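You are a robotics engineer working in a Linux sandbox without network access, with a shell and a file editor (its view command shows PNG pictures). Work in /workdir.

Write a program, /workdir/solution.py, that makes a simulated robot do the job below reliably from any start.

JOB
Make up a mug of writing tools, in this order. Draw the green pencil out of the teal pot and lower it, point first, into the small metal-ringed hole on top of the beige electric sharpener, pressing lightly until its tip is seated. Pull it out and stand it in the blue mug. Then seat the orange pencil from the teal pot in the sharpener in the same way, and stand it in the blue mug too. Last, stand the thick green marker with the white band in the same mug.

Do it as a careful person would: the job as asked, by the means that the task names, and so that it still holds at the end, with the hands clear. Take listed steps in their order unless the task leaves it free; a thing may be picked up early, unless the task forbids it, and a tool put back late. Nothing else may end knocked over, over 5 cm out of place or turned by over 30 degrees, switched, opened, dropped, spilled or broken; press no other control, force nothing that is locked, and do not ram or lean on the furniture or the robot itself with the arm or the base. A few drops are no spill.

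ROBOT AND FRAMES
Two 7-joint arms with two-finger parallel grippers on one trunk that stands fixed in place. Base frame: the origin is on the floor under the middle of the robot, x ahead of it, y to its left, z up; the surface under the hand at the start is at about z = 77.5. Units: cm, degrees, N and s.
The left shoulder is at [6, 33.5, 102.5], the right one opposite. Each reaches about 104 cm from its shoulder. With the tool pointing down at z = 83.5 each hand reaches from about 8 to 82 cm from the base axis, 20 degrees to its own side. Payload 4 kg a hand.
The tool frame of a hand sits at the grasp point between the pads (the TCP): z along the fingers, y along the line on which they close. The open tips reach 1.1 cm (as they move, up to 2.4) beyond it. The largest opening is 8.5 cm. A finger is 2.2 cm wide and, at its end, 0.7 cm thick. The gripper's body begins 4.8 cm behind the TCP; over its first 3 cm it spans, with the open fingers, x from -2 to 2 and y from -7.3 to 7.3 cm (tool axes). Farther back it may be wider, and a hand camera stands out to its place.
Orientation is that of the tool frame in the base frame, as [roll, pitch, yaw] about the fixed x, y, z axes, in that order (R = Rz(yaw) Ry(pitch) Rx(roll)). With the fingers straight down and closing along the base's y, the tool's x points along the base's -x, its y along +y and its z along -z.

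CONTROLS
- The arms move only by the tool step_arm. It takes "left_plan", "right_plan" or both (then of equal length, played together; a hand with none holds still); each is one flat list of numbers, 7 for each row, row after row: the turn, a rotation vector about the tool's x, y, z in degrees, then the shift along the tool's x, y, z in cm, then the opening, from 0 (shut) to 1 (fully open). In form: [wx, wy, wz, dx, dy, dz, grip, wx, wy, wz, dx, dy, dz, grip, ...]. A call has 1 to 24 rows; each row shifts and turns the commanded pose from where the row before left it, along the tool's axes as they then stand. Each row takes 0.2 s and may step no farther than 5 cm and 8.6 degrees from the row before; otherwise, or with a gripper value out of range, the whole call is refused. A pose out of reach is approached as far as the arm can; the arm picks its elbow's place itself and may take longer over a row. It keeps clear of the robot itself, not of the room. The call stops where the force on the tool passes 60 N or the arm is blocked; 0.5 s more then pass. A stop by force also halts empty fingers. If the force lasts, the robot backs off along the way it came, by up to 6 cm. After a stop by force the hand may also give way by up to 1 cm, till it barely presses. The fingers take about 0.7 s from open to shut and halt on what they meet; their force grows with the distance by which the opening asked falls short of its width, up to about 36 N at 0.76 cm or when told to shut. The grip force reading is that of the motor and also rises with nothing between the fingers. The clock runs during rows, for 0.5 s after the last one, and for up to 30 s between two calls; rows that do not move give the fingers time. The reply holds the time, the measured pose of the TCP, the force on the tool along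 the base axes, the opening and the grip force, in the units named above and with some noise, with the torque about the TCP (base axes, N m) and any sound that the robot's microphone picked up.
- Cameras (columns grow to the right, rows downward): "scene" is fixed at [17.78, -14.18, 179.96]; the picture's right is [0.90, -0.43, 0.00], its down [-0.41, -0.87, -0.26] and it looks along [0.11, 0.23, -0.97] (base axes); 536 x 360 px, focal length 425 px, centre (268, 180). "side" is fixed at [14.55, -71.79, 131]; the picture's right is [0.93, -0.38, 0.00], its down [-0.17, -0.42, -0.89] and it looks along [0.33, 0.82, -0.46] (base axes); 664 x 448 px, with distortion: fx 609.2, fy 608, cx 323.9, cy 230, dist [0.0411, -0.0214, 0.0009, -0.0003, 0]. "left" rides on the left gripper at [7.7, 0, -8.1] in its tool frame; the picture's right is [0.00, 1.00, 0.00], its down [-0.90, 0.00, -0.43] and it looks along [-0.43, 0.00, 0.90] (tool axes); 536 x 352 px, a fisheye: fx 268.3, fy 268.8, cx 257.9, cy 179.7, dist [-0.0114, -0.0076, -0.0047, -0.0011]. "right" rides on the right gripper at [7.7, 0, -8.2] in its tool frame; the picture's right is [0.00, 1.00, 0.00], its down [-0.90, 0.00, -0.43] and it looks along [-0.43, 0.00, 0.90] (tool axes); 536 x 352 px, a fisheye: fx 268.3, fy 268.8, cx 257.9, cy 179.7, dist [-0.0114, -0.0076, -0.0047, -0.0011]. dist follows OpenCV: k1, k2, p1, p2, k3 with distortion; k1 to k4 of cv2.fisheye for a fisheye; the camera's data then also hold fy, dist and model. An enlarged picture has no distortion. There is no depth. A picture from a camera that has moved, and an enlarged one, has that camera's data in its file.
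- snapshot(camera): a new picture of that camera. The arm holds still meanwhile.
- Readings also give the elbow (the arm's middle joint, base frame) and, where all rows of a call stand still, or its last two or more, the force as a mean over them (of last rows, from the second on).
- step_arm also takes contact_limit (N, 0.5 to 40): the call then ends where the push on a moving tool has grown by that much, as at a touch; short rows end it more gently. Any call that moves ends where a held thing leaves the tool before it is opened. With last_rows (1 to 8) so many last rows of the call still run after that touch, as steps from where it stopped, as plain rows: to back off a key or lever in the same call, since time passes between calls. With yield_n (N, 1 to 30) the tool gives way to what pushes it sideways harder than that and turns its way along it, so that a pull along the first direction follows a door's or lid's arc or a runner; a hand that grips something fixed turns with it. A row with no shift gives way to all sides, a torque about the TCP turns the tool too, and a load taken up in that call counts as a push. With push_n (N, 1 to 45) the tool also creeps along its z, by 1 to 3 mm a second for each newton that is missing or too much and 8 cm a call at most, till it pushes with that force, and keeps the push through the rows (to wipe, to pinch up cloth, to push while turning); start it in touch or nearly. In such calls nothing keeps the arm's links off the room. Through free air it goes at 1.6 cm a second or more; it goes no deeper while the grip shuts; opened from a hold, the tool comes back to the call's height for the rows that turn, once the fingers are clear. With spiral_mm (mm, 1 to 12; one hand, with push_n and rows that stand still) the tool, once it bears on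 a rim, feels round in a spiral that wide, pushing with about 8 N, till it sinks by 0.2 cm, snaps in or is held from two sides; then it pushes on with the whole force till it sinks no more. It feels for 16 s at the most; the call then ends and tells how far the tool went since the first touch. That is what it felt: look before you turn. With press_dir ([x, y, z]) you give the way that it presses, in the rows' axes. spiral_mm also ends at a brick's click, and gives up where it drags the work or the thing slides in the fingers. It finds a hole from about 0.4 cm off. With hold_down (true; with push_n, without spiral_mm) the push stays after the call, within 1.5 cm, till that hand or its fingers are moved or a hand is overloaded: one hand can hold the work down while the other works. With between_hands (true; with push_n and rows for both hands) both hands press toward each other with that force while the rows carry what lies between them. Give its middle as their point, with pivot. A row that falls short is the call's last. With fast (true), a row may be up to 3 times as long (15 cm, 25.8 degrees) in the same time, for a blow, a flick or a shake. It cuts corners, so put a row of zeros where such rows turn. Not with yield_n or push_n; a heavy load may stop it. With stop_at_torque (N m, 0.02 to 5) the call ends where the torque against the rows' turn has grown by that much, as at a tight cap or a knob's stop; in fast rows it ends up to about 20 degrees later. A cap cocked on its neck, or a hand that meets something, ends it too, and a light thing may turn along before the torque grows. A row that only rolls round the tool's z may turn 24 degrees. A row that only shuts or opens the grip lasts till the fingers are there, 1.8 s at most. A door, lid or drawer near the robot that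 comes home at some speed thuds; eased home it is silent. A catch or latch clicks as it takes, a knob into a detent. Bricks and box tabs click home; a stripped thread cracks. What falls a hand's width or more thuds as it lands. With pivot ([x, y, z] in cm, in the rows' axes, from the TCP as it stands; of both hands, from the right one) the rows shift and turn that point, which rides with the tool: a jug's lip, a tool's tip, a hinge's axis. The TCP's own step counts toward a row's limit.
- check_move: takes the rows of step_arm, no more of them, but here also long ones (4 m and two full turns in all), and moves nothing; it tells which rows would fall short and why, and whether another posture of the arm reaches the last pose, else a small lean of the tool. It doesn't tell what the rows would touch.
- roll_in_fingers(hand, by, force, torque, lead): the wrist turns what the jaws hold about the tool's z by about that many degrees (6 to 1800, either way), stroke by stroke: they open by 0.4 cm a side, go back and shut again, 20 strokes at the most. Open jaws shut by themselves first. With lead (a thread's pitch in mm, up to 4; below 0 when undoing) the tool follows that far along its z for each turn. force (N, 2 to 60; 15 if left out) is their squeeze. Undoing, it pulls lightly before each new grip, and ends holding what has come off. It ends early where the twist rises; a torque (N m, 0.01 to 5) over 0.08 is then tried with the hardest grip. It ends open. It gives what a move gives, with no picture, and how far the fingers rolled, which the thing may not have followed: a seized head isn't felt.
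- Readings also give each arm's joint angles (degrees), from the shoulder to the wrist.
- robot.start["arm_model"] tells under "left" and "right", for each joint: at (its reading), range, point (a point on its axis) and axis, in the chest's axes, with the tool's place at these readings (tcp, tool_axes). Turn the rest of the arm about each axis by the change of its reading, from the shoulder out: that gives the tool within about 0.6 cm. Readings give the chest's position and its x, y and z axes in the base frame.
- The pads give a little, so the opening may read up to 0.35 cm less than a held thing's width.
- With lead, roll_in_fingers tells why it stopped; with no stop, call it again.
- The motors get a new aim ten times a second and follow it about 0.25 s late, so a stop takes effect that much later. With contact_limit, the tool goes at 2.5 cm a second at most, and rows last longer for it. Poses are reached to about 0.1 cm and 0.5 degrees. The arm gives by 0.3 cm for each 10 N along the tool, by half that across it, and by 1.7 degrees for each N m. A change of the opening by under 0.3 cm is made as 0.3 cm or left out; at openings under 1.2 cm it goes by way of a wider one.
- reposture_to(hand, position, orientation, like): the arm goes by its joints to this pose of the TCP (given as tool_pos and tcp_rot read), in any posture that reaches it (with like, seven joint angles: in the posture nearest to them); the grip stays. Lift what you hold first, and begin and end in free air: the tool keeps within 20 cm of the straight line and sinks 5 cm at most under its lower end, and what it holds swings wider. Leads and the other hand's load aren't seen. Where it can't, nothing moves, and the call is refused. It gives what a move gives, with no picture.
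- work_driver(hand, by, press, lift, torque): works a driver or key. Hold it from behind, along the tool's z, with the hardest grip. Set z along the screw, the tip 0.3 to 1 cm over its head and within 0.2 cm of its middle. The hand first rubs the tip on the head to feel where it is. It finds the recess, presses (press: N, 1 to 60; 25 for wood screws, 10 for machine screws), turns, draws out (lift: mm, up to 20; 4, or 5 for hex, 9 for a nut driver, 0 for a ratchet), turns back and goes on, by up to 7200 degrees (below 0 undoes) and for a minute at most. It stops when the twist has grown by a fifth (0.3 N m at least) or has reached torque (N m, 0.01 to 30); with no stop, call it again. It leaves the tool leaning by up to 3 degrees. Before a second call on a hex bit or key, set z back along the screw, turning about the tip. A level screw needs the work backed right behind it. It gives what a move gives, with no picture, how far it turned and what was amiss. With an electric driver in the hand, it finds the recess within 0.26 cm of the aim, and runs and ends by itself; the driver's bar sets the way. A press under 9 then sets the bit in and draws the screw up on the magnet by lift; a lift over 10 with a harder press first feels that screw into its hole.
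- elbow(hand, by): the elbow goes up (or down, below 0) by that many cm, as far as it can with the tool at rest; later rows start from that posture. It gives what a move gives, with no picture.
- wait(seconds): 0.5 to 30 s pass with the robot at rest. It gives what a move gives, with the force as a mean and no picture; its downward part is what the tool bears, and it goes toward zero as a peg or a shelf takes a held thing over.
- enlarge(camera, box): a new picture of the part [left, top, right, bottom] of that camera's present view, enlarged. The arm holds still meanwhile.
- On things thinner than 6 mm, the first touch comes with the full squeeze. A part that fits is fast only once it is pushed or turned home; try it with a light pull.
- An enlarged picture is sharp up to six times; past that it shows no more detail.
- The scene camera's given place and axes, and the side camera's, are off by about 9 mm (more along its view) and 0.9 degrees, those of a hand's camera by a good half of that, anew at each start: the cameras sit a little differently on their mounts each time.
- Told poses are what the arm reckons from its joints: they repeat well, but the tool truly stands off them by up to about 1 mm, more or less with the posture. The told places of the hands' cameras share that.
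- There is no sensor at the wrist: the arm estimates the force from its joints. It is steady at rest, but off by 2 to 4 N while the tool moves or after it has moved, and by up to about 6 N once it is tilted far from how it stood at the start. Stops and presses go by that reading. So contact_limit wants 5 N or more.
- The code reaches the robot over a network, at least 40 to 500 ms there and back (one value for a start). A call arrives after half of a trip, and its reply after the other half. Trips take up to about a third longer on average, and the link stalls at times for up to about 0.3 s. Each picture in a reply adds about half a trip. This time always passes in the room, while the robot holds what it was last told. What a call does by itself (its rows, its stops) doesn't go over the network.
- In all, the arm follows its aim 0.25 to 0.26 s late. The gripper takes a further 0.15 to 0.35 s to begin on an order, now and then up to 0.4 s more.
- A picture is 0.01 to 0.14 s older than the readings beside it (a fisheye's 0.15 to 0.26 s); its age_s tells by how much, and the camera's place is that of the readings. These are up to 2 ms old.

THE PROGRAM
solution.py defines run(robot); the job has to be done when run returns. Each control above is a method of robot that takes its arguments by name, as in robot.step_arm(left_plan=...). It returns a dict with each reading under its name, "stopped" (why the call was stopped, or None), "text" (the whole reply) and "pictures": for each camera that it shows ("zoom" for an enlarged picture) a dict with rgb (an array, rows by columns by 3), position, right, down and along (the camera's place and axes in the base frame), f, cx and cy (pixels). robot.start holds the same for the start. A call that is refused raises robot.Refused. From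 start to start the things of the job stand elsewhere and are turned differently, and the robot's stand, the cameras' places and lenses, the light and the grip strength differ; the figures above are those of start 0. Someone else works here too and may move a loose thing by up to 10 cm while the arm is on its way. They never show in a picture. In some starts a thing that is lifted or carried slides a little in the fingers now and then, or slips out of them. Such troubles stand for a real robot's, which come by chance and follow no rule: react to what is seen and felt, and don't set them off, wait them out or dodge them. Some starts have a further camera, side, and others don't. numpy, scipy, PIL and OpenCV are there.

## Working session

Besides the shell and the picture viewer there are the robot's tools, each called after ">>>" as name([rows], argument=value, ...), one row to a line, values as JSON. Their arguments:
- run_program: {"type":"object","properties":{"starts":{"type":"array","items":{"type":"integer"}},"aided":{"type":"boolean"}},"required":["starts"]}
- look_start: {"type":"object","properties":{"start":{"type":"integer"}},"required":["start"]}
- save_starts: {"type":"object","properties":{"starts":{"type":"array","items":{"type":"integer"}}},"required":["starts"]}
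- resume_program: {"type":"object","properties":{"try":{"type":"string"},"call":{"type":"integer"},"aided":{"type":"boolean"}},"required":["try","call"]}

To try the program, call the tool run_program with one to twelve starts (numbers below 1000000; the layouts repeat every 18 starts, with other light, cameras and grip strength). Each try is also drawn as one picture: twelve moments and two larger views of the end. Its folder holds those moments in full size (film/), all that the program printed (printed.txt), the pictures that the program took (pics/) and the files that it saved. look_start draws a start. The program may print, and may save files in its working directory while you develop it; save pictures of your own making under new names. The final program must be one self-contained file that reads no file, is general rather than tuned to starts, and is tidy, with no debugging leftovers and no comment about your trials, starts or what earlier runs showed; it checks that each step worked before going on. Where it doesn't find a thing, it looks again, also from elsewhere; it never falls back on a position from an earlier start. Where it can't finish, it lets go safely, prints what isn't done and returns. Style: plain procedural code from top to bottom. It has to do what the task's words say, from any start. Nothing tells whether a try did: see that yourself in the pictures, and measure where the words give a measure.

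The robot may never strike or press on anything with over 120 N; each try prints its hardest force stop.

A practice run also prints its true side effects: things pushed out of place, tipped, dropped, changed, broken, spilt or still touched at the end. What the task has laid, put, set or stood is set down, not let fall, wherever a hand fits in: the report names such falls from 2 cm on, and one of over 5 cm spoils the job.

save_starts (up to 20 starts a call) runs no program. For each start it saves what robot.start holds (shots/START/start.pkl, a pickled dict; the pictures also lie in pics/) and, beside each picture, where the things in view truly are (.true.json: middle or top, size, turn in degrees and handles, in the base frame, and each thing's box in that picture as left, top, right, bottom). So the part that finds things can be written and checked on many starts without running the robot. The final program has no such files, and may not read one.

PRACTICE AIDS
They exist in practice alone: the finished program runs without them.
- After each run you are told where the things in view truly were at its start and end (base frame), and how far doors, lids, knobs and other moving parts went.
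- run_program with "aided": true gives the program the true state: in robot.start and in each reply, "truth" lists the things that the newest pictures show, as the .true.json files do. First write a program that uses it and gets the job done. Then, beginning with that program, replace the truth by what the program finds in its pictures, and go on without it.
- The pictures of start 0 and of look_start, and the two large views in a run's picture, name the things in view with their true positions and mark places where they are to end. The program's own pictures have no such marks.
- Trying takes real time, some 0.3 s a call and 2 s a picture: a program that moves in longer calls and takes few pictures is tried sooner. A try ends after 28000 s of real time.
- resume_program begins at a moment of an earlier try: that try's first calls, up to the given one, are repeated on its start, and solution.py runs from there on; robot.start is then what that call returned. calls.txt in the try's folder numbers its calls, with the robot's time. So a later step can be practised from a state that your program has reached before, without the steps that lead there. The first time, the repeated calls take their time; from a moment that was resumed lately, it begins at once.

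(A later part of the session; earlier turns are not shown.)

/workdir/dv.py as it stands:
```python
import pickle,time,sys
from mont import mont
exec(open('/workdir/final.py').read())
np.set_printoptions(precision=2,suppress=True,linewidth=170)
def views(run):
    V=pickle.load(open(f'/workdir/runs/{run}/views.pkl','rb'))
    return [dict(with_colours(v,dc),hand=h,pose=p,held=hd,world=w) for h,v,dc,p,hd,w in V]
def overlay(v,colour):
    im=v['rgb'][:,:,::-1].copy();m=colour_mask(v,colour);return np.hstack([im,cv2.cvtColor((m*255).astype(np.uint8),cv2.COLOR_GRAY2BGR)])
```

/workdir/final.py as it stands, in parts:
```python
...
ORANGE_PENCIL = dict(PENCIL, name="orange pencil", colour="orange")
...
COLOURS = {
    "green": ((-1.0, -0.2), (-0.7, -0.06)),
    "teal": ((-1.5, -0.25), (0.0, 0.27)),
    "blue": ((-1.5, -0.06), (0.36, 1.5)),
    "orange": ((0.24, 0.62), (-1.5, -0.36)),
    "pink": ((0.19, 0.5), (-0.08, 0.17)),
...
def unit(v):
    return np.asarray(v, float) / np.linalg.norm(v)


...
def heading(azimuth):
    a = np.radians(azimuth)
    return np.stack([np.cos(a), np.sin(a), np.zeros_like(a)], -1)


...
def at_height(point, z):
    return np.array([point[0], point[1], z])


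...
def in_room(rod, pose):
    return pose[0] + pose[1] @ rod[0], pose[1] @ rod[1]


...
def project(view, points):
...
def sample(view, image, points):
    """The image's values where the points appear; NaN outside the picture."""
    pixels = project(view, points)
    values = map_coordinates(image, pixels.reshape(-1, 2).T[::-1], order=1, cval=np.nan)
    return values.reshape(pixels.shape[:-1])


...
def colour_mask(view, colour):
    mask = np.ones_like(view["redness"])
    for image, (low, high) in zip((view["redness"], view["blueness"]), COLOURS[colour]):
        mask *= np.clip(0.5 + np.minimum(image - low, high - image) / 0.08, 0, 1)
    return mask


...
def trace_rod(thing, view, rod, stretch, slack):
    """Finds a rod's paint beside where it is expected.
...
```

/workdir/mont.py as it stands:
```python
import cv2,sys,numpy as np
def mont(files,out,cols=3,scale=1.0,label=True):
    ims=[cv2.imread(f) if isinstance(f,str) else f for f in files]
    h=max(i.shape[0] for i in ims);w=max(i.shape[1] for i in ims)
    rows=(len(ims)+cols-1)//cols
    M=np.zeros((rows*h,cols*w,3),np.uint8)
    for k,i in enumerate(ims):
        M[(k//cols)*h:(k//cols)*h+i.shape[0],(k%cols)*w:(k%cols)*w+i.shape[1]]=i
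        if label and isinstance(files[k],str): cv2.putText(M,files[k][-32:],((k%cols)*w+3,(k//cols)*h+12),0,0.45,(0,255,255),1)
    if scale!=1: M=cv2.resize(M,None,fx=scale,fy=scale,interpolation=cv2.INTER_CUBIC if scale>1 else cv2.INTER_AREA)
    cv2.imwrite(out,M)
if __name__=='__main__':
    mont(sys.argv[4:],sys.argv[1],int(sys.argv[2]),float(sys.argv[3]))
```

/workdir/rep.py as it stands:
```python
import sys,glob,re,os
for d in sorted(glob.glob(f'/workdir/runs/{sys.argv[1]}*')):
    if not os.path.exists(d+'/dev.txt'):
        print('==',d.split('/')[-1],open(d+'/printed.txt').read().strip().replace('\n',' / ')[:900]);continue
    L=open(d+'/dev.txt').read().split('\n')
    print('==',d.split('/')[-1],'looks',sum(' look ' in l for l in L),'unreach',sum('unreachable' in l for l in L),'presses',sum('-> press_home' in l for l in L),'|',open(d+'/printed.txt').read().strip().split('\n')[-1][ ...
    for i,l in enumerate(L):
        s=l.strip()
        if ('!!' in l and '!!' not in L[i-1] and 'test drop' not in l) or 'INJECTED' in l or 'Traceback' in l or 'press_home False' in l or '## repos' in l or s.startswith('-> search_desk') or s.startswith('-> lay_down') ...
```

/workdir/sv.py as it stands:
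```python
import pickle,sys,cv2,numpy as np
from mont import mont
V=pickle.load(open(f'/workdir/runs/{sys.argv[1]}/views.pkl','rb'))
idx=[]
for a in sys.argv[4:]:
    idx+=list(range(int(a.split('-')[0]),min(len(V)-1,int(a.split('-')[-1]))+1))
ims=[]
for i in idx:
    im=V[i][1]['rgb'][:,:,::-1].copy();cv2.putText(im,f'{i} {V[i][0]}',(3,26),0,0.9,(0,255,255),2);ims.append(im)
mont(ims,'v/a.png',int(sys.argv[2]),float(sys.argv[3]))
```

>>> run_program(starts=[9,13,2], aided=true)

```text
start 9: the program ran to its end; ended at 638 s after 437 calls; force stops 0; side effects: none; picture: runs/012_start9/film.png
truly, at the start (base frame, cm): pencil middle [38.7, -7.0, 86.7], turned -36.0 degrees; pencil sharpener hole top [70.0, -3.0, 82.5], turned -90.0 degrees; mug blue top [23.9, 6.0, 78.2], turned -13.0 degrees; pencil middle [38.7, -3.0, 86.7], turned 36.0 degrees; marker middle [34.0, -15.5, 78.2], turned 180.0 degrees; pencil middle [35.0, -8.2, 86.7], turned -108.0 degrees; pencil middle [35.0, -1.8, 86.7], turned 108.0 degrees; pencil middle [32.6, -5.0, 86.7], turned 180.0 degrees; store receipt middle [50.5, 20.5, 77.5], turned -88.0 degrees; teal pencil pot middle [36.0, -5.0, 82.5], turned 180.0 degrees; index card middle [50.5, 6.5, 77.5], turned -90.0 degrees; mug middle [25.6, 5.6, 82.2], turned -13.0 degrees; time card middle [50.5, -22.5, 77.5], turned -87.0 degrees; seal embosser lever middle [69.1, 12.0, 83.8], turned to -0.0 degrees (shut 0.0, open 11.0); expense card middle [50.5, 35.0, 77.5], turned -93.0 degrees; hole punch lever middle [68.3, 27.0, 83.3], turned to -0.0 degrees (shut 0.0, open 11.0)
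truly, at the end (base frame, cm): pencil middle [22.4, 3.3, 86.9], turned -67.0 degrees; pencil sharpener hole top [70.0, -3.0, 82.5], turned -90.0 degrees; mug blue top [23.9, 6.0, 78.2], turned -13.0 degrees; pencil middle [20.8, 6.7, 86.9], turned 55.0 degrees; marker middle [24.7, 8.2, 84.7], turned 108.0 degrees; pencil middle [35.0, -8.1, 86.7], turned -110.0 degrees; out tray middle [34.0, 74.0, 79.0], turned 0.0 degrees; time card middle [50.5, -22.5, 77.5], turned -87.0 degrees; thick envelope middle [53.0, 69.0, 77.8], turned -94.0 degrees; pencil middle [32.8, -4.7, 86.7], turned 178.0 degrees; pencil middle [46.8, -43.0, 77.8], turned 2.0 degrees; pencil middle [50.2, -43.0, 77.8], turned 178.0 degrees; adding machine clear key middle [63.4, -37.3, 80.2], slid to -0.0 (shut 0.0, open 0.3); pen middle [53.2, -43.0, 77.9], turned 0.0 degrees; pencil middle [35.2, -1.7, 86.7], turned 106.0 degrees; adding machine zero key middle [63.4, -40.4, 80.2], slid to -0.0 (shut 0.0, open 0.3)
truly, parts that move: seal embosser lever turns from 0 (shut) to 11 (open) degrees: -0 at the start, -0 to -0 on the way, -0 at the end; hole punch lever turns from 0 (shut) to 11 (open) degrees: -0 at the start, -0 to -0 on the way, -0 at the end; adding machine four key slides from 0 (shut) to 3 (open) mm: -0 at the start, -0 to -0 on the way, -0 at the end; adding machine one key slides from 0 (shut) to 3 (open) mm: -0 at the start, -0 to -0 on the way, -0 at the end; adding machine seven key slides from 0 (shut) to 3 (open) mm: -0 at the start, -0 to -0 on the way, -0 at the end; adding machine clear key slides from 0 (shut) to 3 (open) mm: -0 at the start, -0 to -0 on the way, -0 at the end; adding machine zero key slides from 0 (shut) to 3 (open) mm: -0 at the start, -0 to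 -0 on the way, -0 at the end
orange pencil: the orange pencil is not where it was
orange pencil: the mug is not where it was
marker: the marker is not where it was
marker: the marker slid in the fingers
marker: the mug is not where it was
Both pencils were seated in the sharpener, and all three things stand in the mug.

start 13: the program ran to its end; ended at 878 s after 564 calls; force stops 0; side effects: none; picture: runs/012_start13/film.png
truly, at the start (base frame, cm): pencil middle [38.7, -2.0, 86.7], turned -36.0 degrees; mug blue top [33.3, 42.7, 78.2], turned -93.0 degrees; pencil middle [38.7, 2.0, 86.7], turned 36.0 degrees; marker middle [34.0, -10.5, 78.2], turned 180.0 degrees; pencil middle [35.0, -3.2, 86.7], turned -108.0 degrees; pencil middle [32.6, 0.0, 86.7], turned 180.0 degrees; pencil middle [35.0, 3.2, 86.7], turned 108.0 degrees; teal pencil pot middle [36.0, 0.0, 82.5], turned 180.0 degrees; gift certificate middle [50.5, -3.0, 77.5], turned -92.0 degrees; time card middle [50.5, -17.5, 77.5], turned -87.0 degrees; index card middle [50.5, 11.5, 77.5], turned -90.0 degrees; pencil sharpener middle [70.0, 2.0, 82.5], turned -90.0 degrees; store receipt middle [50.5, 25.5, 77.5], turned -88.0 degrees; mug middle [33.2, 40.9, 82.2], turned -93.0 degrees; adding machine clear key middle [63.4, -32.4, 80.2], slid to -0.0 (shut 0.0, open 0.3); time stamp clock middle [75.5, -14.0, 85.5], turned -90.0 degrees
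truly, at the end (base frame, cm): pencil middle [30.2, 43.1, 86.9], turned -87.0 degrees; pencil middle [32.0, 39.8, 86.9], turned 59.0 degrees; marker middle [35.3, 41.6, 84.7], turned 109.0 degrees; pencil middle [46.8, -38.0, 77.8], turned 2.0 degrees; pencil middle [50.2, -38.0, 77.8], turned 178.0 degrees; pen middle [53.2, -38.0, 77.9], turned 0.0 degrees; adding machine clear key middle [63.4, -32.4, 80.2], slid to -0.0 (shut 0.0, open 0.3); pencil middle [35.7, -3.2, 86.7], turned -107.0 degrees; thick envelope middle [53.0, 74.0, 77.8], turned -94.0 degrees; adding machine zero key middle [63.4, -35.5, 80.2], slid to -0.0 (shut 0.0, open 0.3); out tray middle [34.0, 79.0, 79.0], turned 0.0 degrees; time card middle [50.5, -17.5, 77.5], turned -87.0 degrees; adding machine one key middle [66.4, -32.4, 80.9], slid to -0.0 (shut 0.0, open 0.3); fuel receipt middle [51.0, 54.0, 77.5], turned -86.0 degrees; adding machine two key middle [66.4, -35.5, 80.9], slid to -0.0 (shut 0.0, open 0.3); adding machine three key middle [66.4, -38.6, 80.9], slid to -0.0 (shut 0.0, open 0.3)
truly, parts that move: adding machine clear key slides from 0 (shut) to 3 (open) mm: -0 at the start, -0 to -0 on the way, -0 at the end; adding machine one key slides from 0 (shut) to 3 (open) mm: -0 at the start, -0 to -0 on the way, -0 at the end; seal embosser lever turns from 0 (shut) to 11 (open) degrees: -0 at the start, -0 to -0 on the way, -0 at the end; adding machine four key slides from 0 (shut) to 3 (open) mm: -0 at the start, -0 to -0 on the way, -0 at the end; adding machine seven key slides from 0 (shut) to 3 (open) mm: -0 at the start, -0 to -0 on the way, -0 at the end; adding machine five key slides from 0 (shut) to 3 (open) mm: -0 at the start, -0 to -0 on the way, -0 at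 the end; adding machine two key slides from 0 (shut) to 3 (open) mm: -0 at the start, -0 to -0 on the way, -0 at the end; adding machine eight key slides from 0 (shut) to 3 (open) mm: -0 at the start, -0 to -0 on the way, -0 at the end
orange pencil: the orange pencil is not where it was
orange pencil: the mug is not where it was
orange pencil: the orange pencil slid in the fingers
marker: the marker is not where it was
marker: the marker slid in the fingers
marker: the mug is not to be seen
marker: the marker slid in the fingers
marker: the mug is not where it was
Both pencils were seated in the sharpener, and all three things stand in the mug.

start 2: the program ran to its end; ended at 1319 s after 1090 calls; force stops 0; side effects: pencil was dropped, not set down; picture: runs/012_start2/film.png
truly, at the start (base frame, cm): pencil middle [38.7, -12.0, 86.7], turned -36.0 degrees; mug blue top [28.2, 15.2, 78.2], turned 36.0 degrees; pencil middle [38.7, -8.0, 86.7], turned 36.0 degrees; marker middle [34.0, -20.5, 78.2], turned 180.0 degrees; pencil middle [35.0, -6.8, 86.7], turned 108.0 degrees; pencil middle [32.6, -10.0, 86.7], turned 180.0 degrees; index card middle [50.5, 1.5, 77.5], turned -90.0 degrees; store receipt middle [50.5, 15.5, 77.5], turned -88.0 degrees; pencil middle [34.9, -13.2, 86.7], turned -108.0 degrees; mug middle [29.7, 16.2, 82.2], turned 36.0 degrees; teal pencil pot middle [36.0, -10.0, 82.5], turned 180.0 degrees; seal embosser lever middle [69.1, 7.0, 83.8], turned to -0.0 degrees (shut 0.0, open 11.0); gift certificate middle [50.5, -13.0, 77.5], turned -92.0 degrees; hole punch lever middle [68.4, 22.0, 83.3], turned to -0.0 degrees (shut 0.0, open 11.0); expense card middle [50.5, 30.0, 77.5], turned -93.0 degrees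; seal embosser middle [68.3, 7.0, 82.5], turned -90.0 degrees
truly, at the end (base frame, cm): pencil middle [49.2, -2.2, 77.9], turned 25.0 degrees; mug blue top [28.2, 15.2, 78.2], turned 36.0 degrees; pencil middle [38.9, -8.2, 86.7], turned 34.0 degrees; marker middle [34.0, -20.5, 78.2], turned 180.0 degrees; pencil middle [35.0, -13.2, 86.7], turned -110.0 degrees; pencil middle [32.8, -10.0, 86.7], turned 178.0 degrees; pencil middle [35.3, -6.8, 86.7], turned 106.0 degrees; out tray middle [34.0, 69.0, 79.0], turned 0.0 degrees; time card middle [50.5, -27.5, 77.5], turned -87.0 degrees; thick envelope middle [53.0, 64.0, 77.8], turned -94.0 degrees; teal pencil pot middle [36.2, -10.1, 82.5], turned 178.0 degrees; adding machine clear key middle [63.4, -42.4, 80.2], slid to -0.0 (shut 0.0, open 0.3); pencil middle [46.8, -48.0, 77.8], turned 2.0 degrees; pencil middle [50.2, -48.0, 77.8], turned 178.0 degrees; gift certificate middle [50.5, -13.0, 77.5], turned -92.0 degrees; adding machine one key middle [66.4, -42.4, 80.9], slid to -0.0 (shut 0.0, open 0.3)
truly, parts that move: seal embosser lever turns from 0 (shut) to 11 (open) degrees: -0 at the start, -0 to -0 on the way, -0 at the end; hole punch lever turns from 0 (shut) to 11 (open) degrees: -0 at the start, -0 to -0 on the way, -0 at the end; adding machine clear key slides from 0 (shut) to 3 (open) mm: -0 at the start, -0 to -0 on the way, -0 at the end; adding machine seven key slides from 0 (shut) to 3 (open) mm: -0 at the start, -0 to -0 on the way, -0 at the end; adding machine four key slides from 0 (shut) to 3 (open) mm: -0 at the start, -0 to -0 on the way, -0 at the end; adding machine one key slides from 0 (shut) to 3 (open) mm: -0 at the start, -0 to -0 on the way, -0 at the end; adding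 machine five key slides from 0 (shut) to 3 (open) mm: -0 at the start, -0 to -0 on the way, -0 at the end; adding machine six key slides from 0 (shut) to 3 (open) mm: -0 at the start, -0 to -0 on the way, -0 at the end
green pencil: the sharpener is not to be seen
green pencil: the green pencil left the fingers
green pencil: the green pencil left the fingers
green pencil: the left hand fell short
green pencil: the green pencil left the fingers
green pencil: the fingers missed the green pencil
green pencil: the sharpener is not to be seen
Not done: the green pencil still has to be seated in the sharpener and stood in the mug.
Not done: the orange pencil still has to be seated in the sharpener and stood in the mug.
Not done: the marker still has to be stood in the mug.
```

```bash
cd /workdir && python3 rep.py 012; grep -n "" runs/012_start2/dev.txt | sed -n '55,175p' | cut -c1-170
```

```text
== 012_start13 looks 122 unreach 1 presses 2 | Both pencils were seated in the sharpener, and all three things stand 
   81 INJECTED SHIFT ring [0.11 2.55 0.  ]
   185 INJECTED SHIFT pot [-4.32 -6.26  0.  ]
   191 !! draw_out Setback('the orange pencil is not where it was')
   289 INJECTED SHIFT mugorange pencil [-0.18 -8.12  0.  ]
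   307 !! stand_in Setback('the mug is not where it was')
   323 !! stand_in Setback('the orange pencil slid in the fingers')
   384 -> search_desk [[34.09 -3.85 78.25] [-0. -1.  0.]]
   386 INJECTED SHIFT marker [-0.64  7.05  0.  ]
   395 !! look_again Setback('the marker is not where it was')
   427 -> search_desk [[34.39 -3.95 78.25] [ 0. -1.  0.]]
   445 -> take_lying True
   446 INJECTED SLIDE
   447 INJECTED SHIFT mugmarker [-2.59  4.34  0.  ]
   464 !! stand_in Setback('the marker slid in the fingers')
   534 !! search_for_cup NotFound('the mug is not to be seen')
   551 !! stand_in Setback('the marker slid in the fingers')
   569 !! stand_in Setback('the mug is not where it was')
== 012_start2 looks 159 unreach 277 presses 0 | Not done: the marker still has to be stood in the mug.
   75 INJECTED SHIFT ring [-4.14  1.23  0.  ]
   114 ## reposture_to [  15    8  -11   79  -19   78 -124] [11.81, -32.0, 144.1] [42.02, -5.01, 117.47] t 146.5 None
   146 ## reposture_to [  18    8   -8   80  -20   78 -124] [11.71, -31.79, 144.19] [41.98, -4.94, 117.46] t 165.7 None
   160 ## reposture_to [  14    8  -12   80  -19   78 -124] [11.6, -32.11, 144.2] [42.01, -5.01, 117.52] t 171.6 None
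   219 ## reposture_to [  13    8  -13   80  -19   78 -124] [11.59, -32.3, 144.19] [41.94, -5.07, 117.48] t 227.4 None
   226 !! search_for_ring NotFound('the sharpener is not to be seen')
   253 !! search_for_ring Setback('the green pencil left the fingers')
   304 -> search_desk [[ 55.62 -11.99  77.81] [ 0.31 -0.95 -0.  ]]
   323 -> take_lying False
   324 INJECTED SLIDE
   330 -> lay_down [ 48.99 -26.12  77.96]
   350 -> search_desk [[ 49.05 -37.01  77.84] [0.01 1.   0.  ]]
   369 -> take_lying True
   407 ## reposture_to [  15    8  -10   80  -19   78 -124] [11.79, -31.98, 144.2] [42.11, -5.04, 117.45] t 503.2 None
   435 !! search_for_ring Setback('the green pencil left the fingers')
   486 -> search_desk [[55.51 -6.39 77.95] [0.53 0.84 0.09]]
   505 -> take_lying False
   512 -> lay_down [ 48.97 -10.24  78.29]
   534 -> search_desk [[ 51.26 -14.94  78.03] [ 0.46  0.89 -0.01]]
   553 -> take_lying False
   559 -> lay_down [ 48.96 -10.1   77.98]
   579 -> search_desk [[ 49.19 -18.9   77.89] [ 0.  1. -0.]]
   598 -> take_lying True
   638 ## reposture_to [  15    8  -11   80  -19   78 -124] [11.6, -32.1, 144.19] [42.01, -5.05, 117.53] t 855.9 None
   675 ## reposture_to [  13    8  -13   79  -19   78 -124] [12.01, -32.2, 144.1] [42.07, -4.94, 117.43] t 882.4 None
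   694 !! search_for_ring Setback('the green pencil left the fingers')
   744 -> search_desk [[45.21 14.36 77.88] [-0.89 -0.46 -0.  ]]
   764 !! close_on Setback('the fingers missed the green pencil')
   815 -> search_desk [[39.64 12.17 77.78] [-0.89 -0.46  0.  ]]
   834 -> take_lying False
   840 -> lay_down [48.97 -2.15 77.97]
   860 -> search_desk [[ 52.83 -10.02  77.87] [-0.42  0.91  0.  ]]
   879 -> take_lying True
   918 ## reposture_to [  14    8  -12   80  -19   78 -124] [11.71, -32.08, 144.21] [42.02, -5.06, 117.46] t 1234.8 None
   955 ## reposture_to [  15    8  -11   79  -19   78 -124] [11.9, -32.0, 144.1] [42.06, -5.06, 117.54] t 1261.1 None
   1046 !! search_for_ring NotFound('the sharpener is not to be seen')
   1057 -> lay_down [48.97 -2.25 77.9 ]
== 012_start9 looks 92 unreach 3 presses 2 | Both pencils were seated in the sharpener, and all three things stand 
   75 INJECTED SHIFT ring [-2.09  2.11  0.  ]
   189 INJECTED SHIFT pot [1.94 2.86 0.  ]
   195 !! draw_out Setback('the orange pencil is not where it was')
   277 INJECTED SHIFT mugorange pencil [6.72 4.14 0.  ]
   295 !! stand_in Setback('the mug is not where it was')
   351 -> search_desk [[34.16 -8.75 78.25] [-0. -1.  0.]]
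   353 INJECTED SHIFT marker [-3.64 -2.44  0.  ]
   362 !! look_again Setback('the marker is not where it was')
   398 -> search_desk [[34.15 -8.85 78.66] [ 0.03 -1.   -0.03]]
   416 -> take_lying True
   417 INJECTED SLIDE
   418 INJECTED SHIFT mugmarker [-2.33 -1.22  0.  ]
   435 !! stand_in Setback('the marker slid in the fingers')
   455 !! stand_in Setback('the mug is not where it was')
55:       mv r 6 [ 43.56 -16.83 105.01] az140 t22 [ 31  25  32  81 -26  95 -39] w 8.52 t 74.5 
56:       look 13 right
57:       -> find_cup [[ 36.17 -10.04  87.5 ] 1.08]
58:     -> inspect [[view view view] [[ 39.92 -12.8   95.17] [31.22 -9.99 95.18] [34.57 -5.36 95.17] [ 34.49 -14.53  95.18]]]
59:        pencils [ 35.97 -10.19  87.5 ] [array([ 4. , -2.6,  8. ]), array([-4.7,  0.2,  8. ]), array([-1.4,  4.8,  8. ]), array([-1.5, -4.3,  8. ]), array([4., 3., 8.])
60:     -> find_standing [[ 37.33 -11.11  78.16] [ 0.15 -0.1   0.98]]
61:   -> locate [pot [[ 37.33 -11.11  78.16] [ 0.15 -0.1   0.98]]]
62:   draw_out green pencil [[ 37.33 -11.11  78.16] [ 0.15 -0.1   0.98]]
63:     mv r 2 [ 43.53 -16.78 105.03] az139 t22 [ 31  25  32  81 -27  95 -39] w 3.65 t 78.2 
64:     ## elbow [ 19  23  13  81 -21  92 -45] [21.99, -28.0, 141.11] [43.53, -16.78, 105.05] t 79.8 None
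65:     mv r 5 [ 41.85 -15.63  99.38] az126 t42 [ 10  30  14  92 -38  90 -46] w 3.65 t 81.8 
66:     look 14 right
67:     -> seen_aside [0.19 view [[ 38.95 -12.03  87.98] [ 39.69 -12.65  93.5 ]]]
68:     mv r 16 [ 39.42 -12.61  92.71] az126 t41 [ 13  33  12 101 -40  78 -41] w 3.65 t 87.4 
69:     close_on green pencil [[ 37.33 -11.11  78.16] [ 0.15 -0.1   0.98]] [9.00 13.50]
70:       mv r 2 [ 39.44 -12.64  92.72] az126 t41 [ 13  33  12 101 -40  78 -41] w 0.77 t 89.3 
71:       look 15 right
72:       -> seen_aside [0.06 view [[ 38.69 -12.06  87.31] [ 39.28 -12.48  91.34]]]
73:     mv r 9 [ 41.37 -13.87 104.53] az126 t42 [ 11  26  13  87 -38  95 -52] w 0.77 t 93.5 
74:   seat_in_sharpener
75:     INJECTED SHIFT ring [-4.14  1.23  0.  ]
76:     go_to_sharpener
77:       mv r 14 [ 64.54  -9.   107.37] az59 t32 [  26   30   26   73  -42   65 -113] w 0.77 t 97.3 
78:       mv l 38 [ 50.53   1.91 106.61] az-29 t35 [  76   12   47  103  -14   34 -174] w 8.52 t 107.2 
79:       measure_at_ring
80:         look 16 right
81:         look 17 left
82:         -> find_ring None
83:         -> find_ring None
84:         search_for_ring [65.82 -6.76 87.6 ]
85:           ## elbow [  26   30   26   73  -42   65 -114] [25.11, -24.21, 138.99] [64.52, -8.98, 107.35] t 111.5 None
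86:           mv r 7 [ 61.65 -15.31 111.02] az-116 t0 [  27   43   32   34  -22  107 -125] w 0.77 t 114.0 
87:           look 18 right
88:           -> find_ring [[69.96 -8.09 87.6 ] 0.59]
89:           ## elbow [  23   42   17   34  -12  105 -129] [32.1, -22.7, 133.81] [61.58, -15.34, 110.93] t 117.6 None
90:           mv r 3 [ 66.14 -16.86 112.06] az66 t10 [  14   44   13   29  -19  102 -123] w 0.77 t 119.2 
91:           look 19 right
92:           -> find_ring None
93:           mv r 3 [ 60.51 -18.4  111.03] az106 t0 [  21   38   18   42  -11  102 -128] w 0.77 t 122.4 
94:           look 20 right
95:           -> find_ring None
96:           mv r 7 [ 58.79   2.19 111.91] az63 t10 [  35   44   15   29  -16  100 -144] w 0.77 t 126.8 
97:           look 21 right
98:           -> find_ring None
99:           mv r 15 [ 61.36 -37.84 111.74] az-142 t10 [   4   45   24   27  -10  116 -132] w 0.77 t 133.1 
100:           look 22 right
101:           -> find_ring None
102:           mv r 12 [ 34.01 -14.51 111.75] az-101 t10 [  46    8    8   85    5   94 -139] w 0.77 t 138.6 
103:           look 23 right
104:           -> find_ring None
105:           unreachable right [ 35.71  10.52 111.74]
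106:           unreachable right [ 35.71  10.52 111.74]
107:           unreachable right [ 34.52  10.49 111.74]
108:           unreachable right [ 34.52  10.49 111.74]
109:           unreachable right [ 36.84  10.85 111.74]
110:           unreachable right [ 36.84  10.85 111.74]
111:           unreachable right [ 36.47   5.57 110.94]
112:           unreachable right [ 36.47   5.57 110.94]
113:           mv r 3 [ 34.04 -14.54 117.76] az-102 t10 [  46    9    9   74    6  105 -138] w 0.77 t 144.1 
114:           ## reposture_to [  15    8  -11   79  -19   78 -124] [11.81, -32.0, 144.1] [42.02, -5.01, 117.47] t 146.5 None
115:           unreachable right [ 35.71  10.52 111.74]
116:           unreachable right [ 35.71  10.52 111.74]
117:           unreachable right [ 34.52  10.49 111.74]
118:           unreachable right [ 34.52  10.49 111.74]
119:           unreachable right [ 36.84  10.85 111.74]
120:           unreachable right [ 36.84  10.85 111.74]
121:           unreachable right [ 36.47   5.57 110.94]
122:           unreachable right [ 36.47   5.57 110.94]
123:           unreachable right [ 33.37  10.77 111.74]
124:           unreachable right [ 33.37  10.77 111.74]
125:           unreachable right [ 33.98   5.51 110.94]
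126:           unreachable right [ 33.98   5.51 110.94]
127:           unreachable right [ 38.86   6.27 110.94]
128:           unreachable right [ 38.86   6.27 110.94]
129:           unreachable right [ 37.18   0.9  112.11]
130:           unreachable right [ 37.18   0.9  112.11]
131:           unreachable right [ 32.02  11.58 111.74]
132:           unreachable right [ 32.02  11.58 111.74]
133:           unreachable right [ 31.55   6.1  110.94]
134:           unreachable right [ 31.55   6.1  110.94]
135:           mv r 4 [ 33.37   0.87 112.17] az83 t10 [  33   11  -18   82   -2   79 -146] w 0.77 t 153.3 
136:           look 24 right
137:           -> find_ring None
138:           mv r 13 [ 31.33 -37.77 111.89] az-144 t10 [   4   -2    7   96    7   94 -140] w 0.77 t 158.9 
139:           look 25 right
140:           -> find_ring None
141:           unreachable right [ 54.23  20.51 113.17]
142:           unreachable right [ 54.23  20.51 113.17]
143:           unreachable right [ 48.21  25.37 113.17]
144:           unreachable right [ 48.21  25.37 113.17]
145:           mv r 3 [ 31.32 -37.72 117.86] az-143 t10 [   4   -2    7   85    7  105 -139] w 0.77 t 163.4 
146:           ## reposture_to [  18    8   -8   80  -20   78 -124] [11.71, -31.79, 144.19] [41.98, -4.94, 117.46] t 165.7 None
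147:           unreachable right [ 54.23  20.51 113.17]
148:           unreachable right [ 54.23  20.51 113.17]
149:           unreachable right [ 48.21  25.37 113.17]
150:           unreachable right [ 48.21  25.37 113.17]
151:           unreachable right [ 40.8   22.38 112.86]
152:           unreachable right [ 40.8   22.38 112.86]
153:           unreachable right [ 32.1   26.04 112.11]
154:           unreachable right [ 32.1   26.04 112.11]
155:           unreachable right [ 36.05  21.48 112.86]
156:           unreachable right [ 36.05  21.48 112.86]
157:           unreachable right [ 41.97  18.85 113.17]
158:           unreachable right [ 41.97  18.85 113.17]
159:           mv r 3 [ 41.97  -5.02 123.53] az80 t25 [  15    9  -12   67  -18   89 -128] w 0.77 t 170.1 
160:           ## reposture_to [  14    8  -12   80  -19   78 -124] [11.6, -32.11, 144.2] [42.01, -5.01, 117.52] t 171.6 None
161:           unreachable right [ 40.8   22.38 112.86]
162:           unreachable right [ 40.8   22.38 112.86]
163:           unreachable right [ 32.1   26.04 112.11]
164:           unreachable right [ 32.1   26.04 112.11]
165:           unreachable right [ 36.05  21.48 112.86]
166:           unreachable right [ 36.05  21.48 112.86]
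167:           unreachable right [ 41.97  18.85 113.17]
168:           unreachable right [ 41.97  18.85 113.17]
169:           unreachable right [ 27.49  27.87 112.11]
170:           unreachable right [ 27.49  27.87 112.11]
171:           unreachable right [ 31.22  21.84 112.86]
172:           unreachable right [ 31.22  21.84 112.86]
173:           unreachable right [ 36.25  17.76 113.17]
174:           unreachable right [ 36.25  17.76 113.17]
175:           unreachable right [ 25.24  24.23 112.86]
```

View /workdir/runs/012_start2/film.png

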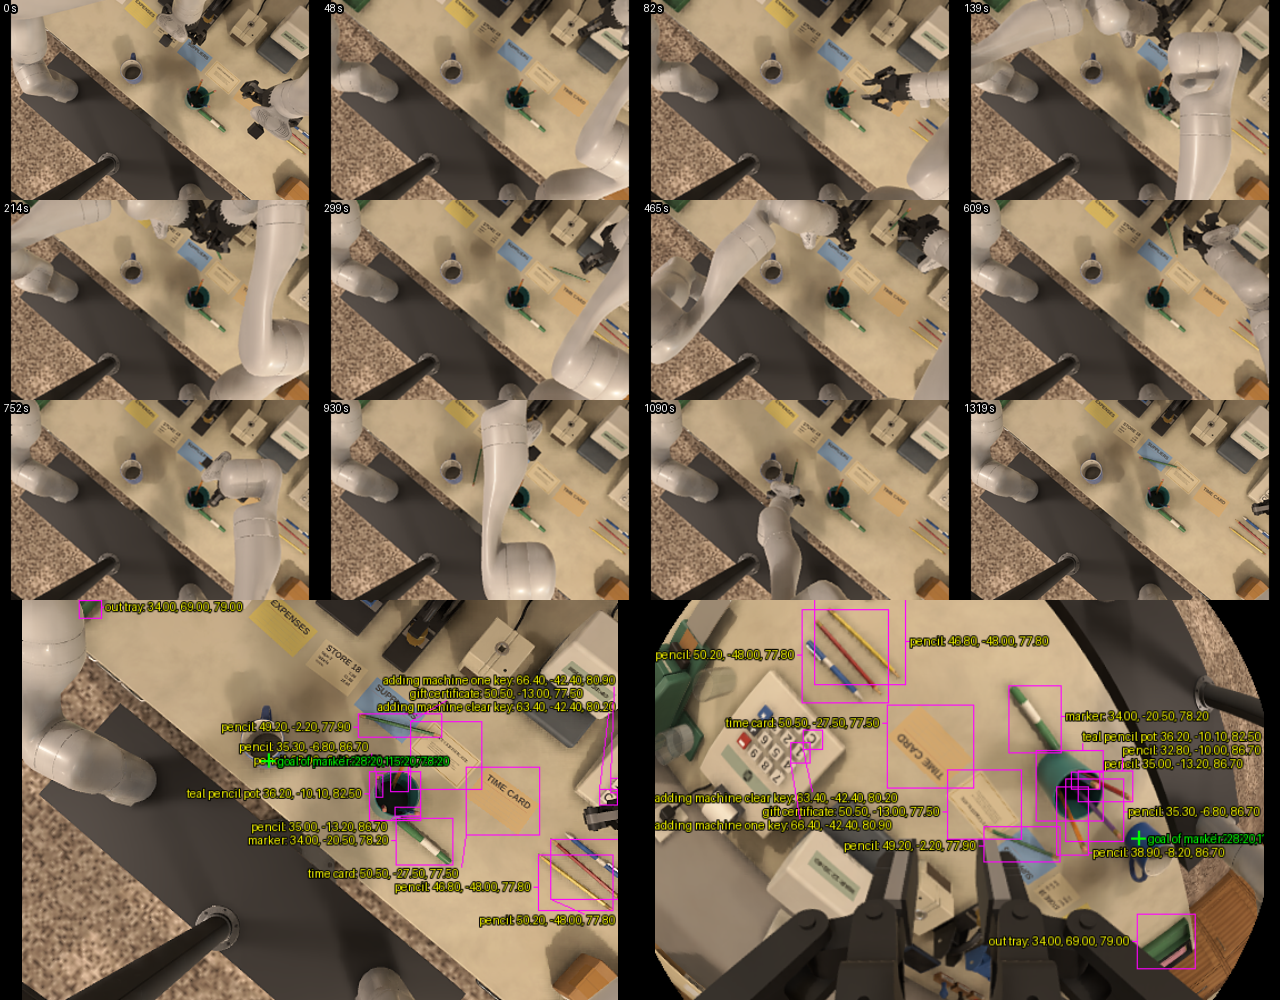

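```bash
cd /workdir && grep -n "" runs/012_start13/dev.txt | sed -n '308,325p;447,570p' | grep -v unreach | cut -c1-150 | grep -E "look|find_cup|seen_aside|!!|grip|INJ" | head -70; python3 sv.py 012_start2 4 0.5 16-19
```

```text
310:     look 57 right
311:     -> seen_aside [0.13 view [[ 36.17  33.72 101.71] [ 35.89  33.17 105.36]]]
312:     -> grip_is_unchanged False
317:         look 58 right
318:         look 59 left
321:          grip [ 7.46 -0.08 12.71] [-28.37   0.4  -49.78] tip-ring [-0.82 -1.96  4.88] ring [69.83  1.78 87.6 ]
323:     !! stand_in Setback('the orange pencil slid in the fingers')
447:   INJECTED SHIFT mugmarker [-2.59  4.34  0.  ]
451:     look 83 right
452:     -> seen_aside [0.12 view [[34.08 39.21 96.76] [ 35.12  39.26 102.77]]]
453:     -> grip_is_unchanged False
458:         look 84 right
459:         look 85 left
462:          grip [ 7.45 -0.09  9.84] [-40.16   0.96 -40.85] tip-ring [-0.99 -2.38  3.77] ring [69.79  1.78 87.6 ]
464:     !! stand_in Setback('the marker slid in the fingers')
468:     look 86 right
469:     -> seen_aside [0.10 view [[33.94 38.93 97.99] [ 35.03  38.73 103.99]]]
470:     -> grip_is_unchanged True
472:     look 87 right
473:     -> find_cup None
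477:       look 88 right
478:       -> find_cup None
480:       look 89 right
481:       -> find_cup None
483:       look 90 right
484:       -> find_cup None
487:       look 91 right
488:       -> find_cup [[78.86 26.91 87.  ] 0.51]
490:       look 92 right
491:       -> find_cup None
493:       look 93 right
494:       -> find_cup None
496:       look 94 right
497:       -> find_cup None
499:       look 95 right
500:       -> find_cup None
503:       look 96 right
504:       -> find_cup None
507:       look 97 right
508:       -> find_cup None
510:       look 98 right
511:       -> find_cup None
513:       look 99 right
514:       -> find_cup None
516:       look 100 right
517:       -> find_cup None
519:       look 101 right
520:       -> find_cup None
522:       look 102 right
523:       -> find_cup None
525:       look 103 right
526:       -> find_cup None
528:       look 104 right
529:       -> find_cup None
532:       look 105 right
533:       -> find_cup None
534:       !! search_for_cup NotFound('the mug is not to be seen')
535:     !! stand_in NotFound('the mug is not to be seen')
538:     look 106 right
539:     -> seen_aside [0.10 view [[ 34.49  38.97 100.17] [ 35.27  38.81 104.5 ]]]
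540:     -> grip_is_unchanged False
545:         look 107 right
546:         look 108 left
549:          grip [ 6.07  0.08 11.42] [-32.35  -0.01 -47.29] tip-ring [-0.35 -0.25  4.86] ring [69.76  1.69 87.6 ]
551:     !! stand_in Setback('the marker slid in the fingers')
555:     look 109 right
556:     -> seen_aside [0.14 view [[33.63 38.43 97.86] [ 34.4   37.73 103.87]]]
557:     -> grip_is_unchanged True
559:     look 110 right
560:     -> find_cup None
```

View /workdir/v/a.png

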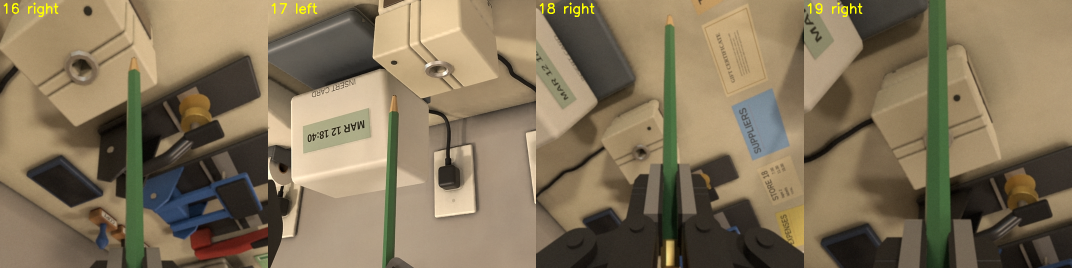

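```bash
cd /workdir && python3 sv.py 012_start13 5 0.42 57 86 87 88 89 90 91 106 110 111
```

```text
(no output)
```

View /workdir/v/a.png

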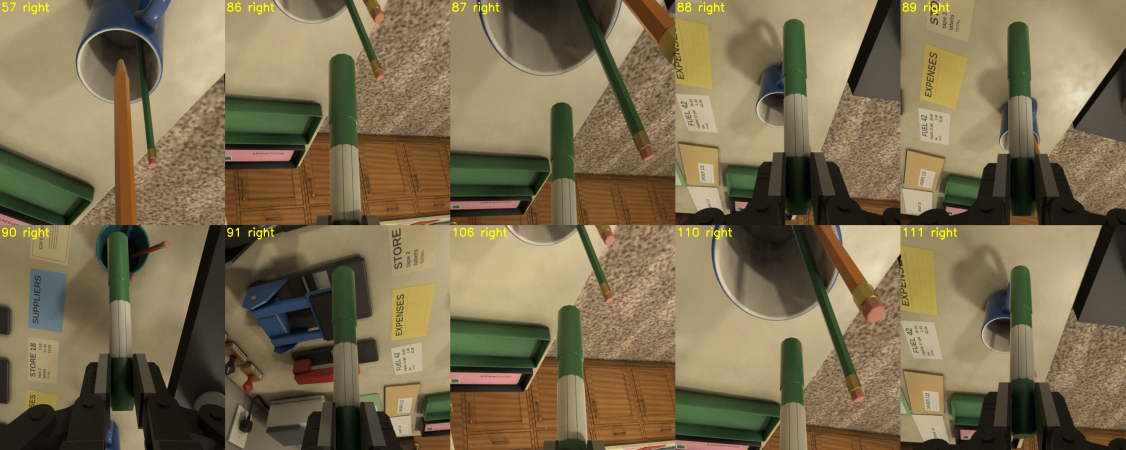

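```bash
cd /workdir && grep -n "" runs/012_start2/dev.txt | sed -n '226,253p;385,435p;680,694p' | grep -v unreach | cut -c1-150; cat > t15.py <<'E'
from dv import *
V=views('012_start13'); v=V[57]
cv2.imwrite('v/a.png',overlay(v,'orange'))
rod=in_room(v['held']['rod'],v['pose'])
for a in np.arange(1,7,.5):
    p=rod[0]+a*rod[1]; ac=unit(np.cross(rod[1],p-v['position'])); P=p+np.array([-.25,0,.25])[:,None]*ac
    print(a,sample(v,v['redness'],P),sample(v,v['blueness'],P))
E
python3 t15.py
```

```text
226:           !! search_for_ring NotFound('the sharpener is not to be seen')
227:         !! measure_at_ring NotFound('the sharpener is not to be seen')
228:       !! go_to_sharpener NotFound('the sharpener is not to be seen')
229:     !! seat_in_sharpener NotFound('the sharpener is not to be seen')
230:   seat_in_sharpener
231:     go_to_sharpener
232:       mv r 11 [ 64.57  -8.85 107.35] az58 t32 [   8   29   -6   71  -22   59 -125] w 0.67 t 232.1 
233:       mv l 1 [ 50.35   1.79 106.64] az-29 t35 [  80   13   51  103  -14   34 -174] w 8.52 t 233.3 
234:       measure_at_ring
235:         look 34 right
236:         look 35 left
237:         -> find_ring None
238:         -> find_ring None
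239:         search_for_ring [65.82 -6.76 87.6 ]
240:           mv r 7 [ 61.62 -15.28 110.88] az140 t0 [  18   42    3   33   -3  105 -133] w 0.67 t 239.7 
241:           look 36 right
242:           -> find_ring [[69.99 -8.09 87.6 ] 0.59]
243:           mv r 3 [ 66.07 -16.89 112.21] az64 t10 [  11   43    0   29   -8  102 -126] w 0.67 t 244.3 
244:           look 37 right
245:           -> find_ring None
246:           mv r 2 [ 60.43 -18.41 110.99] az106 t0 [  16   37    4   42   -3  101 -132] w 0.67 t 247.4 
247:           look 38 right
248:           -> find_ring None
249:           mv r 7 [ 58.77   2.28 112.06] az64 t10 [  32   44    2   29   -7  100 -147] w 0.67 t 251.8 
250:           look 39 right
251:           -> find_ring None
252:           mv r 15 [ 59.7  -11.59 111.92] az89 t4 [  20   39    2   36   -5  103 -145] w 0.0 t 256.1 stopped in row 6 (right hand): the held thing
253:           !! search_for_ring Setback('the green pencil left the fingers')
385:           -> find_ring None
386:           mv r 3 [ 60.44 -18.46 110.58] az-73 t0 [  21   37   15   43   -9  100 -128] w 0.79 t 478.7 
387:           look 66 right
388:           -> find_ring None
389:           mv r 7 [ 58.8    2.19 109.89] az66 t10 [  34   42   12   36  -14   95 -144] w 0.79 t 483.2 
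390:           look 67 right
391:           -> find_ring None
392:           mv r 15 [ 61.25 -37.77 111.77] az-141 t10 [   4   45   22   27   -8  116 -132] w 0.67 t 489.3 
393:           look 68 right
394:           -> find_ring None
395:           mv r 12 [ 34.16 -14.45 111.69] az-101 t10 [  45    8    7   85    6   94 -140] w 0.67 t 495.6 
396:           look 69 right
397:           -> find_ring None
406:           mv r 3 [ 34.16 -14.45 117.81] az-101 t10 [  44    9    7   74    6  105 -138] w 0.67 t 500.9 
407:           ## reposture_to [  15    8  -10   80  -19   78 -124] [11.79, -31.98, 144.2] [42.11, -5.04, 117.45] t 503.2 None
428:           mv r 5 [ 33.38   0.87 109.95] az84 t10 [  33   12  -17   85   -2   76 -145] w 0.67 t 510.1 
429:           look 70 right
430:           -> find_ring None
431:           mv r 13 [ 31.43 -37.75 111.71] az-143 t10 [   5   -2    8   97    7   93 -140] w 0.67 t 515.8 
432:           look 71 right
433:           -> find_ring None
434:           mv r 21 [ 52.09   4.69 110.91] az93 t22 [  23   32  -12   56  -13   82 -140] w 0.0 t 522.5 stopped in row 18 (right hand): the held thi
435:           !! search_for_ring Setback('the green pencil left the fingers')
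692:           mv r 9 [ 33.26  14.64 110.03] az71 t29 [  42   14  -19   88   -2   50 -164] w 0.67 t 889.5 stopped in row 9 (left hand): the arm was bl
693:           mv r 17 [ 39.71   7.88 111.45] az75 t25 [  30   15  -17   83   -9   61 -146] w 0.0 t 891.7 stopped in row 6 (right hand): the held thin
694:           !! search_for_ring Setback('the green pencil left the fingers')
1.0 [0.05 0.15 0.13] [ 0.03 -0.21 -0.18]
1.5 [0.21 0.38 0.35] [-0.14 -0.52 -0.42]
2.0 [0.25 0.39 0.34] [-0.15 -0.52 -0.42]
2.5 [0.25 0.39 0.33] [-0.15 -0.49 -0.38]
3.0 [0.26 0.39 0.34] [-0.14 -0.51 -0.39]
3.5 [0.27 0.4  0.34] [-0.14 -0.53 -0.39]
4.0 [0.28 0.39 0.34] [-0.16 -0.53 -0.41]
4.5 [0.28 0.4  0.36] [-0.16 -0.52 -0.43]
5.0 [0.28 0.4  0.39] [-0.19 -0.55 -0.51]
5.5 [0.29 0.4  0.4 ] [-0.18 -0.54 -0.56]
6.0 [0.29 0.4  0.4 ] [-0.2  -0.53 -0.58]
6.5 [0.29 0.4  0.4 ] [-0.21 -0.52 -0.57]
```

View /workdir/v/a.png

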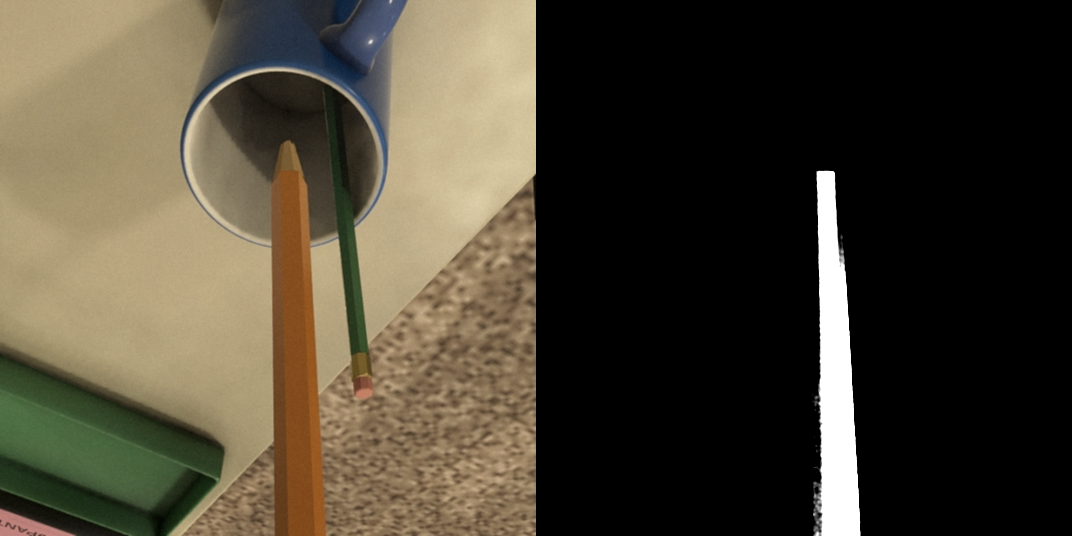

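```bash
cd /workdir && cat > t16.py <<'E'
from dv import *
import glob,os
res={}
for d in sorted(glob.glob('runs/00[78]*')+glob.glob('runs/012*')):
    V=views(os.path.basename(d))
    for i,v in enumerate(V):
        if v['held'] and v['held']['thing']['colour']=='orange' :
            if v['hand']=='left': pose=V[i-1]['pose']
            else: pose=v['pose']
            rod=in_room(v['held']['rod'],pose)
            px=project(v,rod[0]); 
            if not (0<px[0]<v['rgb'].shape[1] and 0<px[1]<v['rgb'].shape[0]): continue
            for lim in (-0.36,-0.25,-0.12):
                COLOURS['orange']=((0.24,0.62),(-1.5,lim))
                t=trace_rod(ORANGE_PENCIL,v,rod,(-2,7),(1,1))
                if not t: res.setdefault((lim,v['hand']),[]).append((np.nan,np.nan,np.nan)); continue
                p=t[0]+1.5*rod[1]; ac=unit(np.cross(rod[1],p-v['position']))
                w=np.nansum(sample(v,colour_mask(v,'orange'),p+np.arange(-.8,.8,.02)[:,None]*ac))*.02
                res.setdefault((lim,v['hand']),[]).append(((t[0]-rod[0])@rod[1],(t[0]-rod[0])@ac,w))
for k,a in sorted(res.items()):
    a=np.array(a); print(k,len(a),np.isnan(a[:,0]).sum(),'first',np.nanpercentile(a[:,0],[0,5,50,95,100]),'width',np.nanpercentile(a[:,2],[0,5,50,95,100]))
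for h in ('left','right'):
    d=np.array(res[(-0.12,h)])-np.array(res[(-0.36,h)]); print(h,np.nanpercentile(d[:,1],[0,5,50,95,100]))
# colours of the other pencils in the pot
out=[]
for d in sorted(glob.glob('runs/008*')):
    V=views(os.path.basename(d))
    for v in V[11:14]:
        c=v['world']['pot']
        o=[]
        for az in (-36,36,108,180,-108):
            P=np.array([at_height(c,z)+heading(az)*r for z,r in ((90,3.9),(91,4.05),(92,4.2))])
            o.append((np.nanmedian(sample(v,v['redness'],P)),np.nanmedian(sample(v,v['blueness'],P))))
        out.append(np.ravel(o))
print(np.array(out))
E
python3 t16.py
```

```text
(-0.36, 'left') 53 0 first [0.4  0.56 1.5  2.22 2.4 ] width [0.58 0.59 0.63 0.66 0.7 ]
(-0.36, 'right') 96 12 first [0.9 1.2 1.4 1.9 3.6] width [0.4  0.42 0.59 0.66 0.67]
(-0.25, 'left') 53 0 first [0.4  0.5  1.5  2.22 2.4 ] width [0.63 0.63 0.66 0.7  0.76]
(-0.25, 'right') 96 12 first [0.9 1.2 1.4 1.8 2. ] width [0.5  0.54 0.68 0.72 0.73]
(-0.12, 'left') 53 0 first [0.4  0.5  1.5  2.22 2.4 ] width [0.63 0.64 0.67 0.72 0.77]
(-0.12, 'right') 96 11 first [0.9  1.2  1.4  1.88 4.  ] width [0.53 0.63 0.71 0.74 0.77]
left [-0.01 -0.01 -0.    0.01  0.01]
right [-0.07 -0.06 -0.    0.01  0.02]
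[[-0.52 -0.22  0.41 -0.66  0.24  0.54  0.69 -0.05 -0.36  0.52]
 [-0.44 -0.19  0.22 -0.27  0.07  0.2   0.48 -0.02 -0.16  0.37]
 [-0.44 -0.1  -0.03  0.08 -0.02  0.09  0.53 -0.   -0.24  0.42]
 [-0.38 -0.15  0.42 -0.68  0.27  0.63  0.84 -0.04 -0.36  0.54]
 [-0.51 -0.24  0.44 -0.76  0.27  0.57  0.86  0.   -0.28  0.44]
 [-0.28 -0.24  0.42 -0.65  0.24  0.45  0.8  -0.08 -0.22  0.28]
 [-0.51 -0.24  0.4  -0.67  0.23  0.5   0.54 -0.03 -0.38  0.54]
 [-0.52 -0.25  0.41 -0.78  0.24  0.56  0.86 -0.06 -0.25  0.42]
 [-0.3  -0.24  0.42 -0.7   0.21  0.46  0.82 -0.11 -0.35  0.44]
 [-0.42 -0.23  0.43 -0.66  0.26  0.5   0.69 -0.03 -0.33  0.48]
 [-0.45 -0.24  0.44 -0.75  0.17  0.46  0.19  0.01 -0.2   0.37]
 [ 0.11 -0.09 -0.51  0.09  0.    0.02 -0.02  0.16 -0.01  0.04]
 [-0.27  0.31 -0.2   0.32  0.02  0.02  0.42  0.11 -0.73  0.13]
 [-0.53  0.08  0.01  0.01  0.04  0.12  0.86  0.04 -0.36  0.43]
 [-0.29 -0.25  0.33 -0.34  0.23  0.45  0.8  -0.07 -0.28  0.44]
 [-0.39 -0.16  0.37 -0.56  0.25  0.54  0.83 -0.07 -0.32  0.46]
 [-0.41 -0.23  0.4  -0.71  0.26  0.59  0.77 -0.05 -0.22  0.4 ]
 [-0.45 -0.17  0.34 -0.52  0.05  0.2   0.37  0.07 -0.05  0.13]]
```

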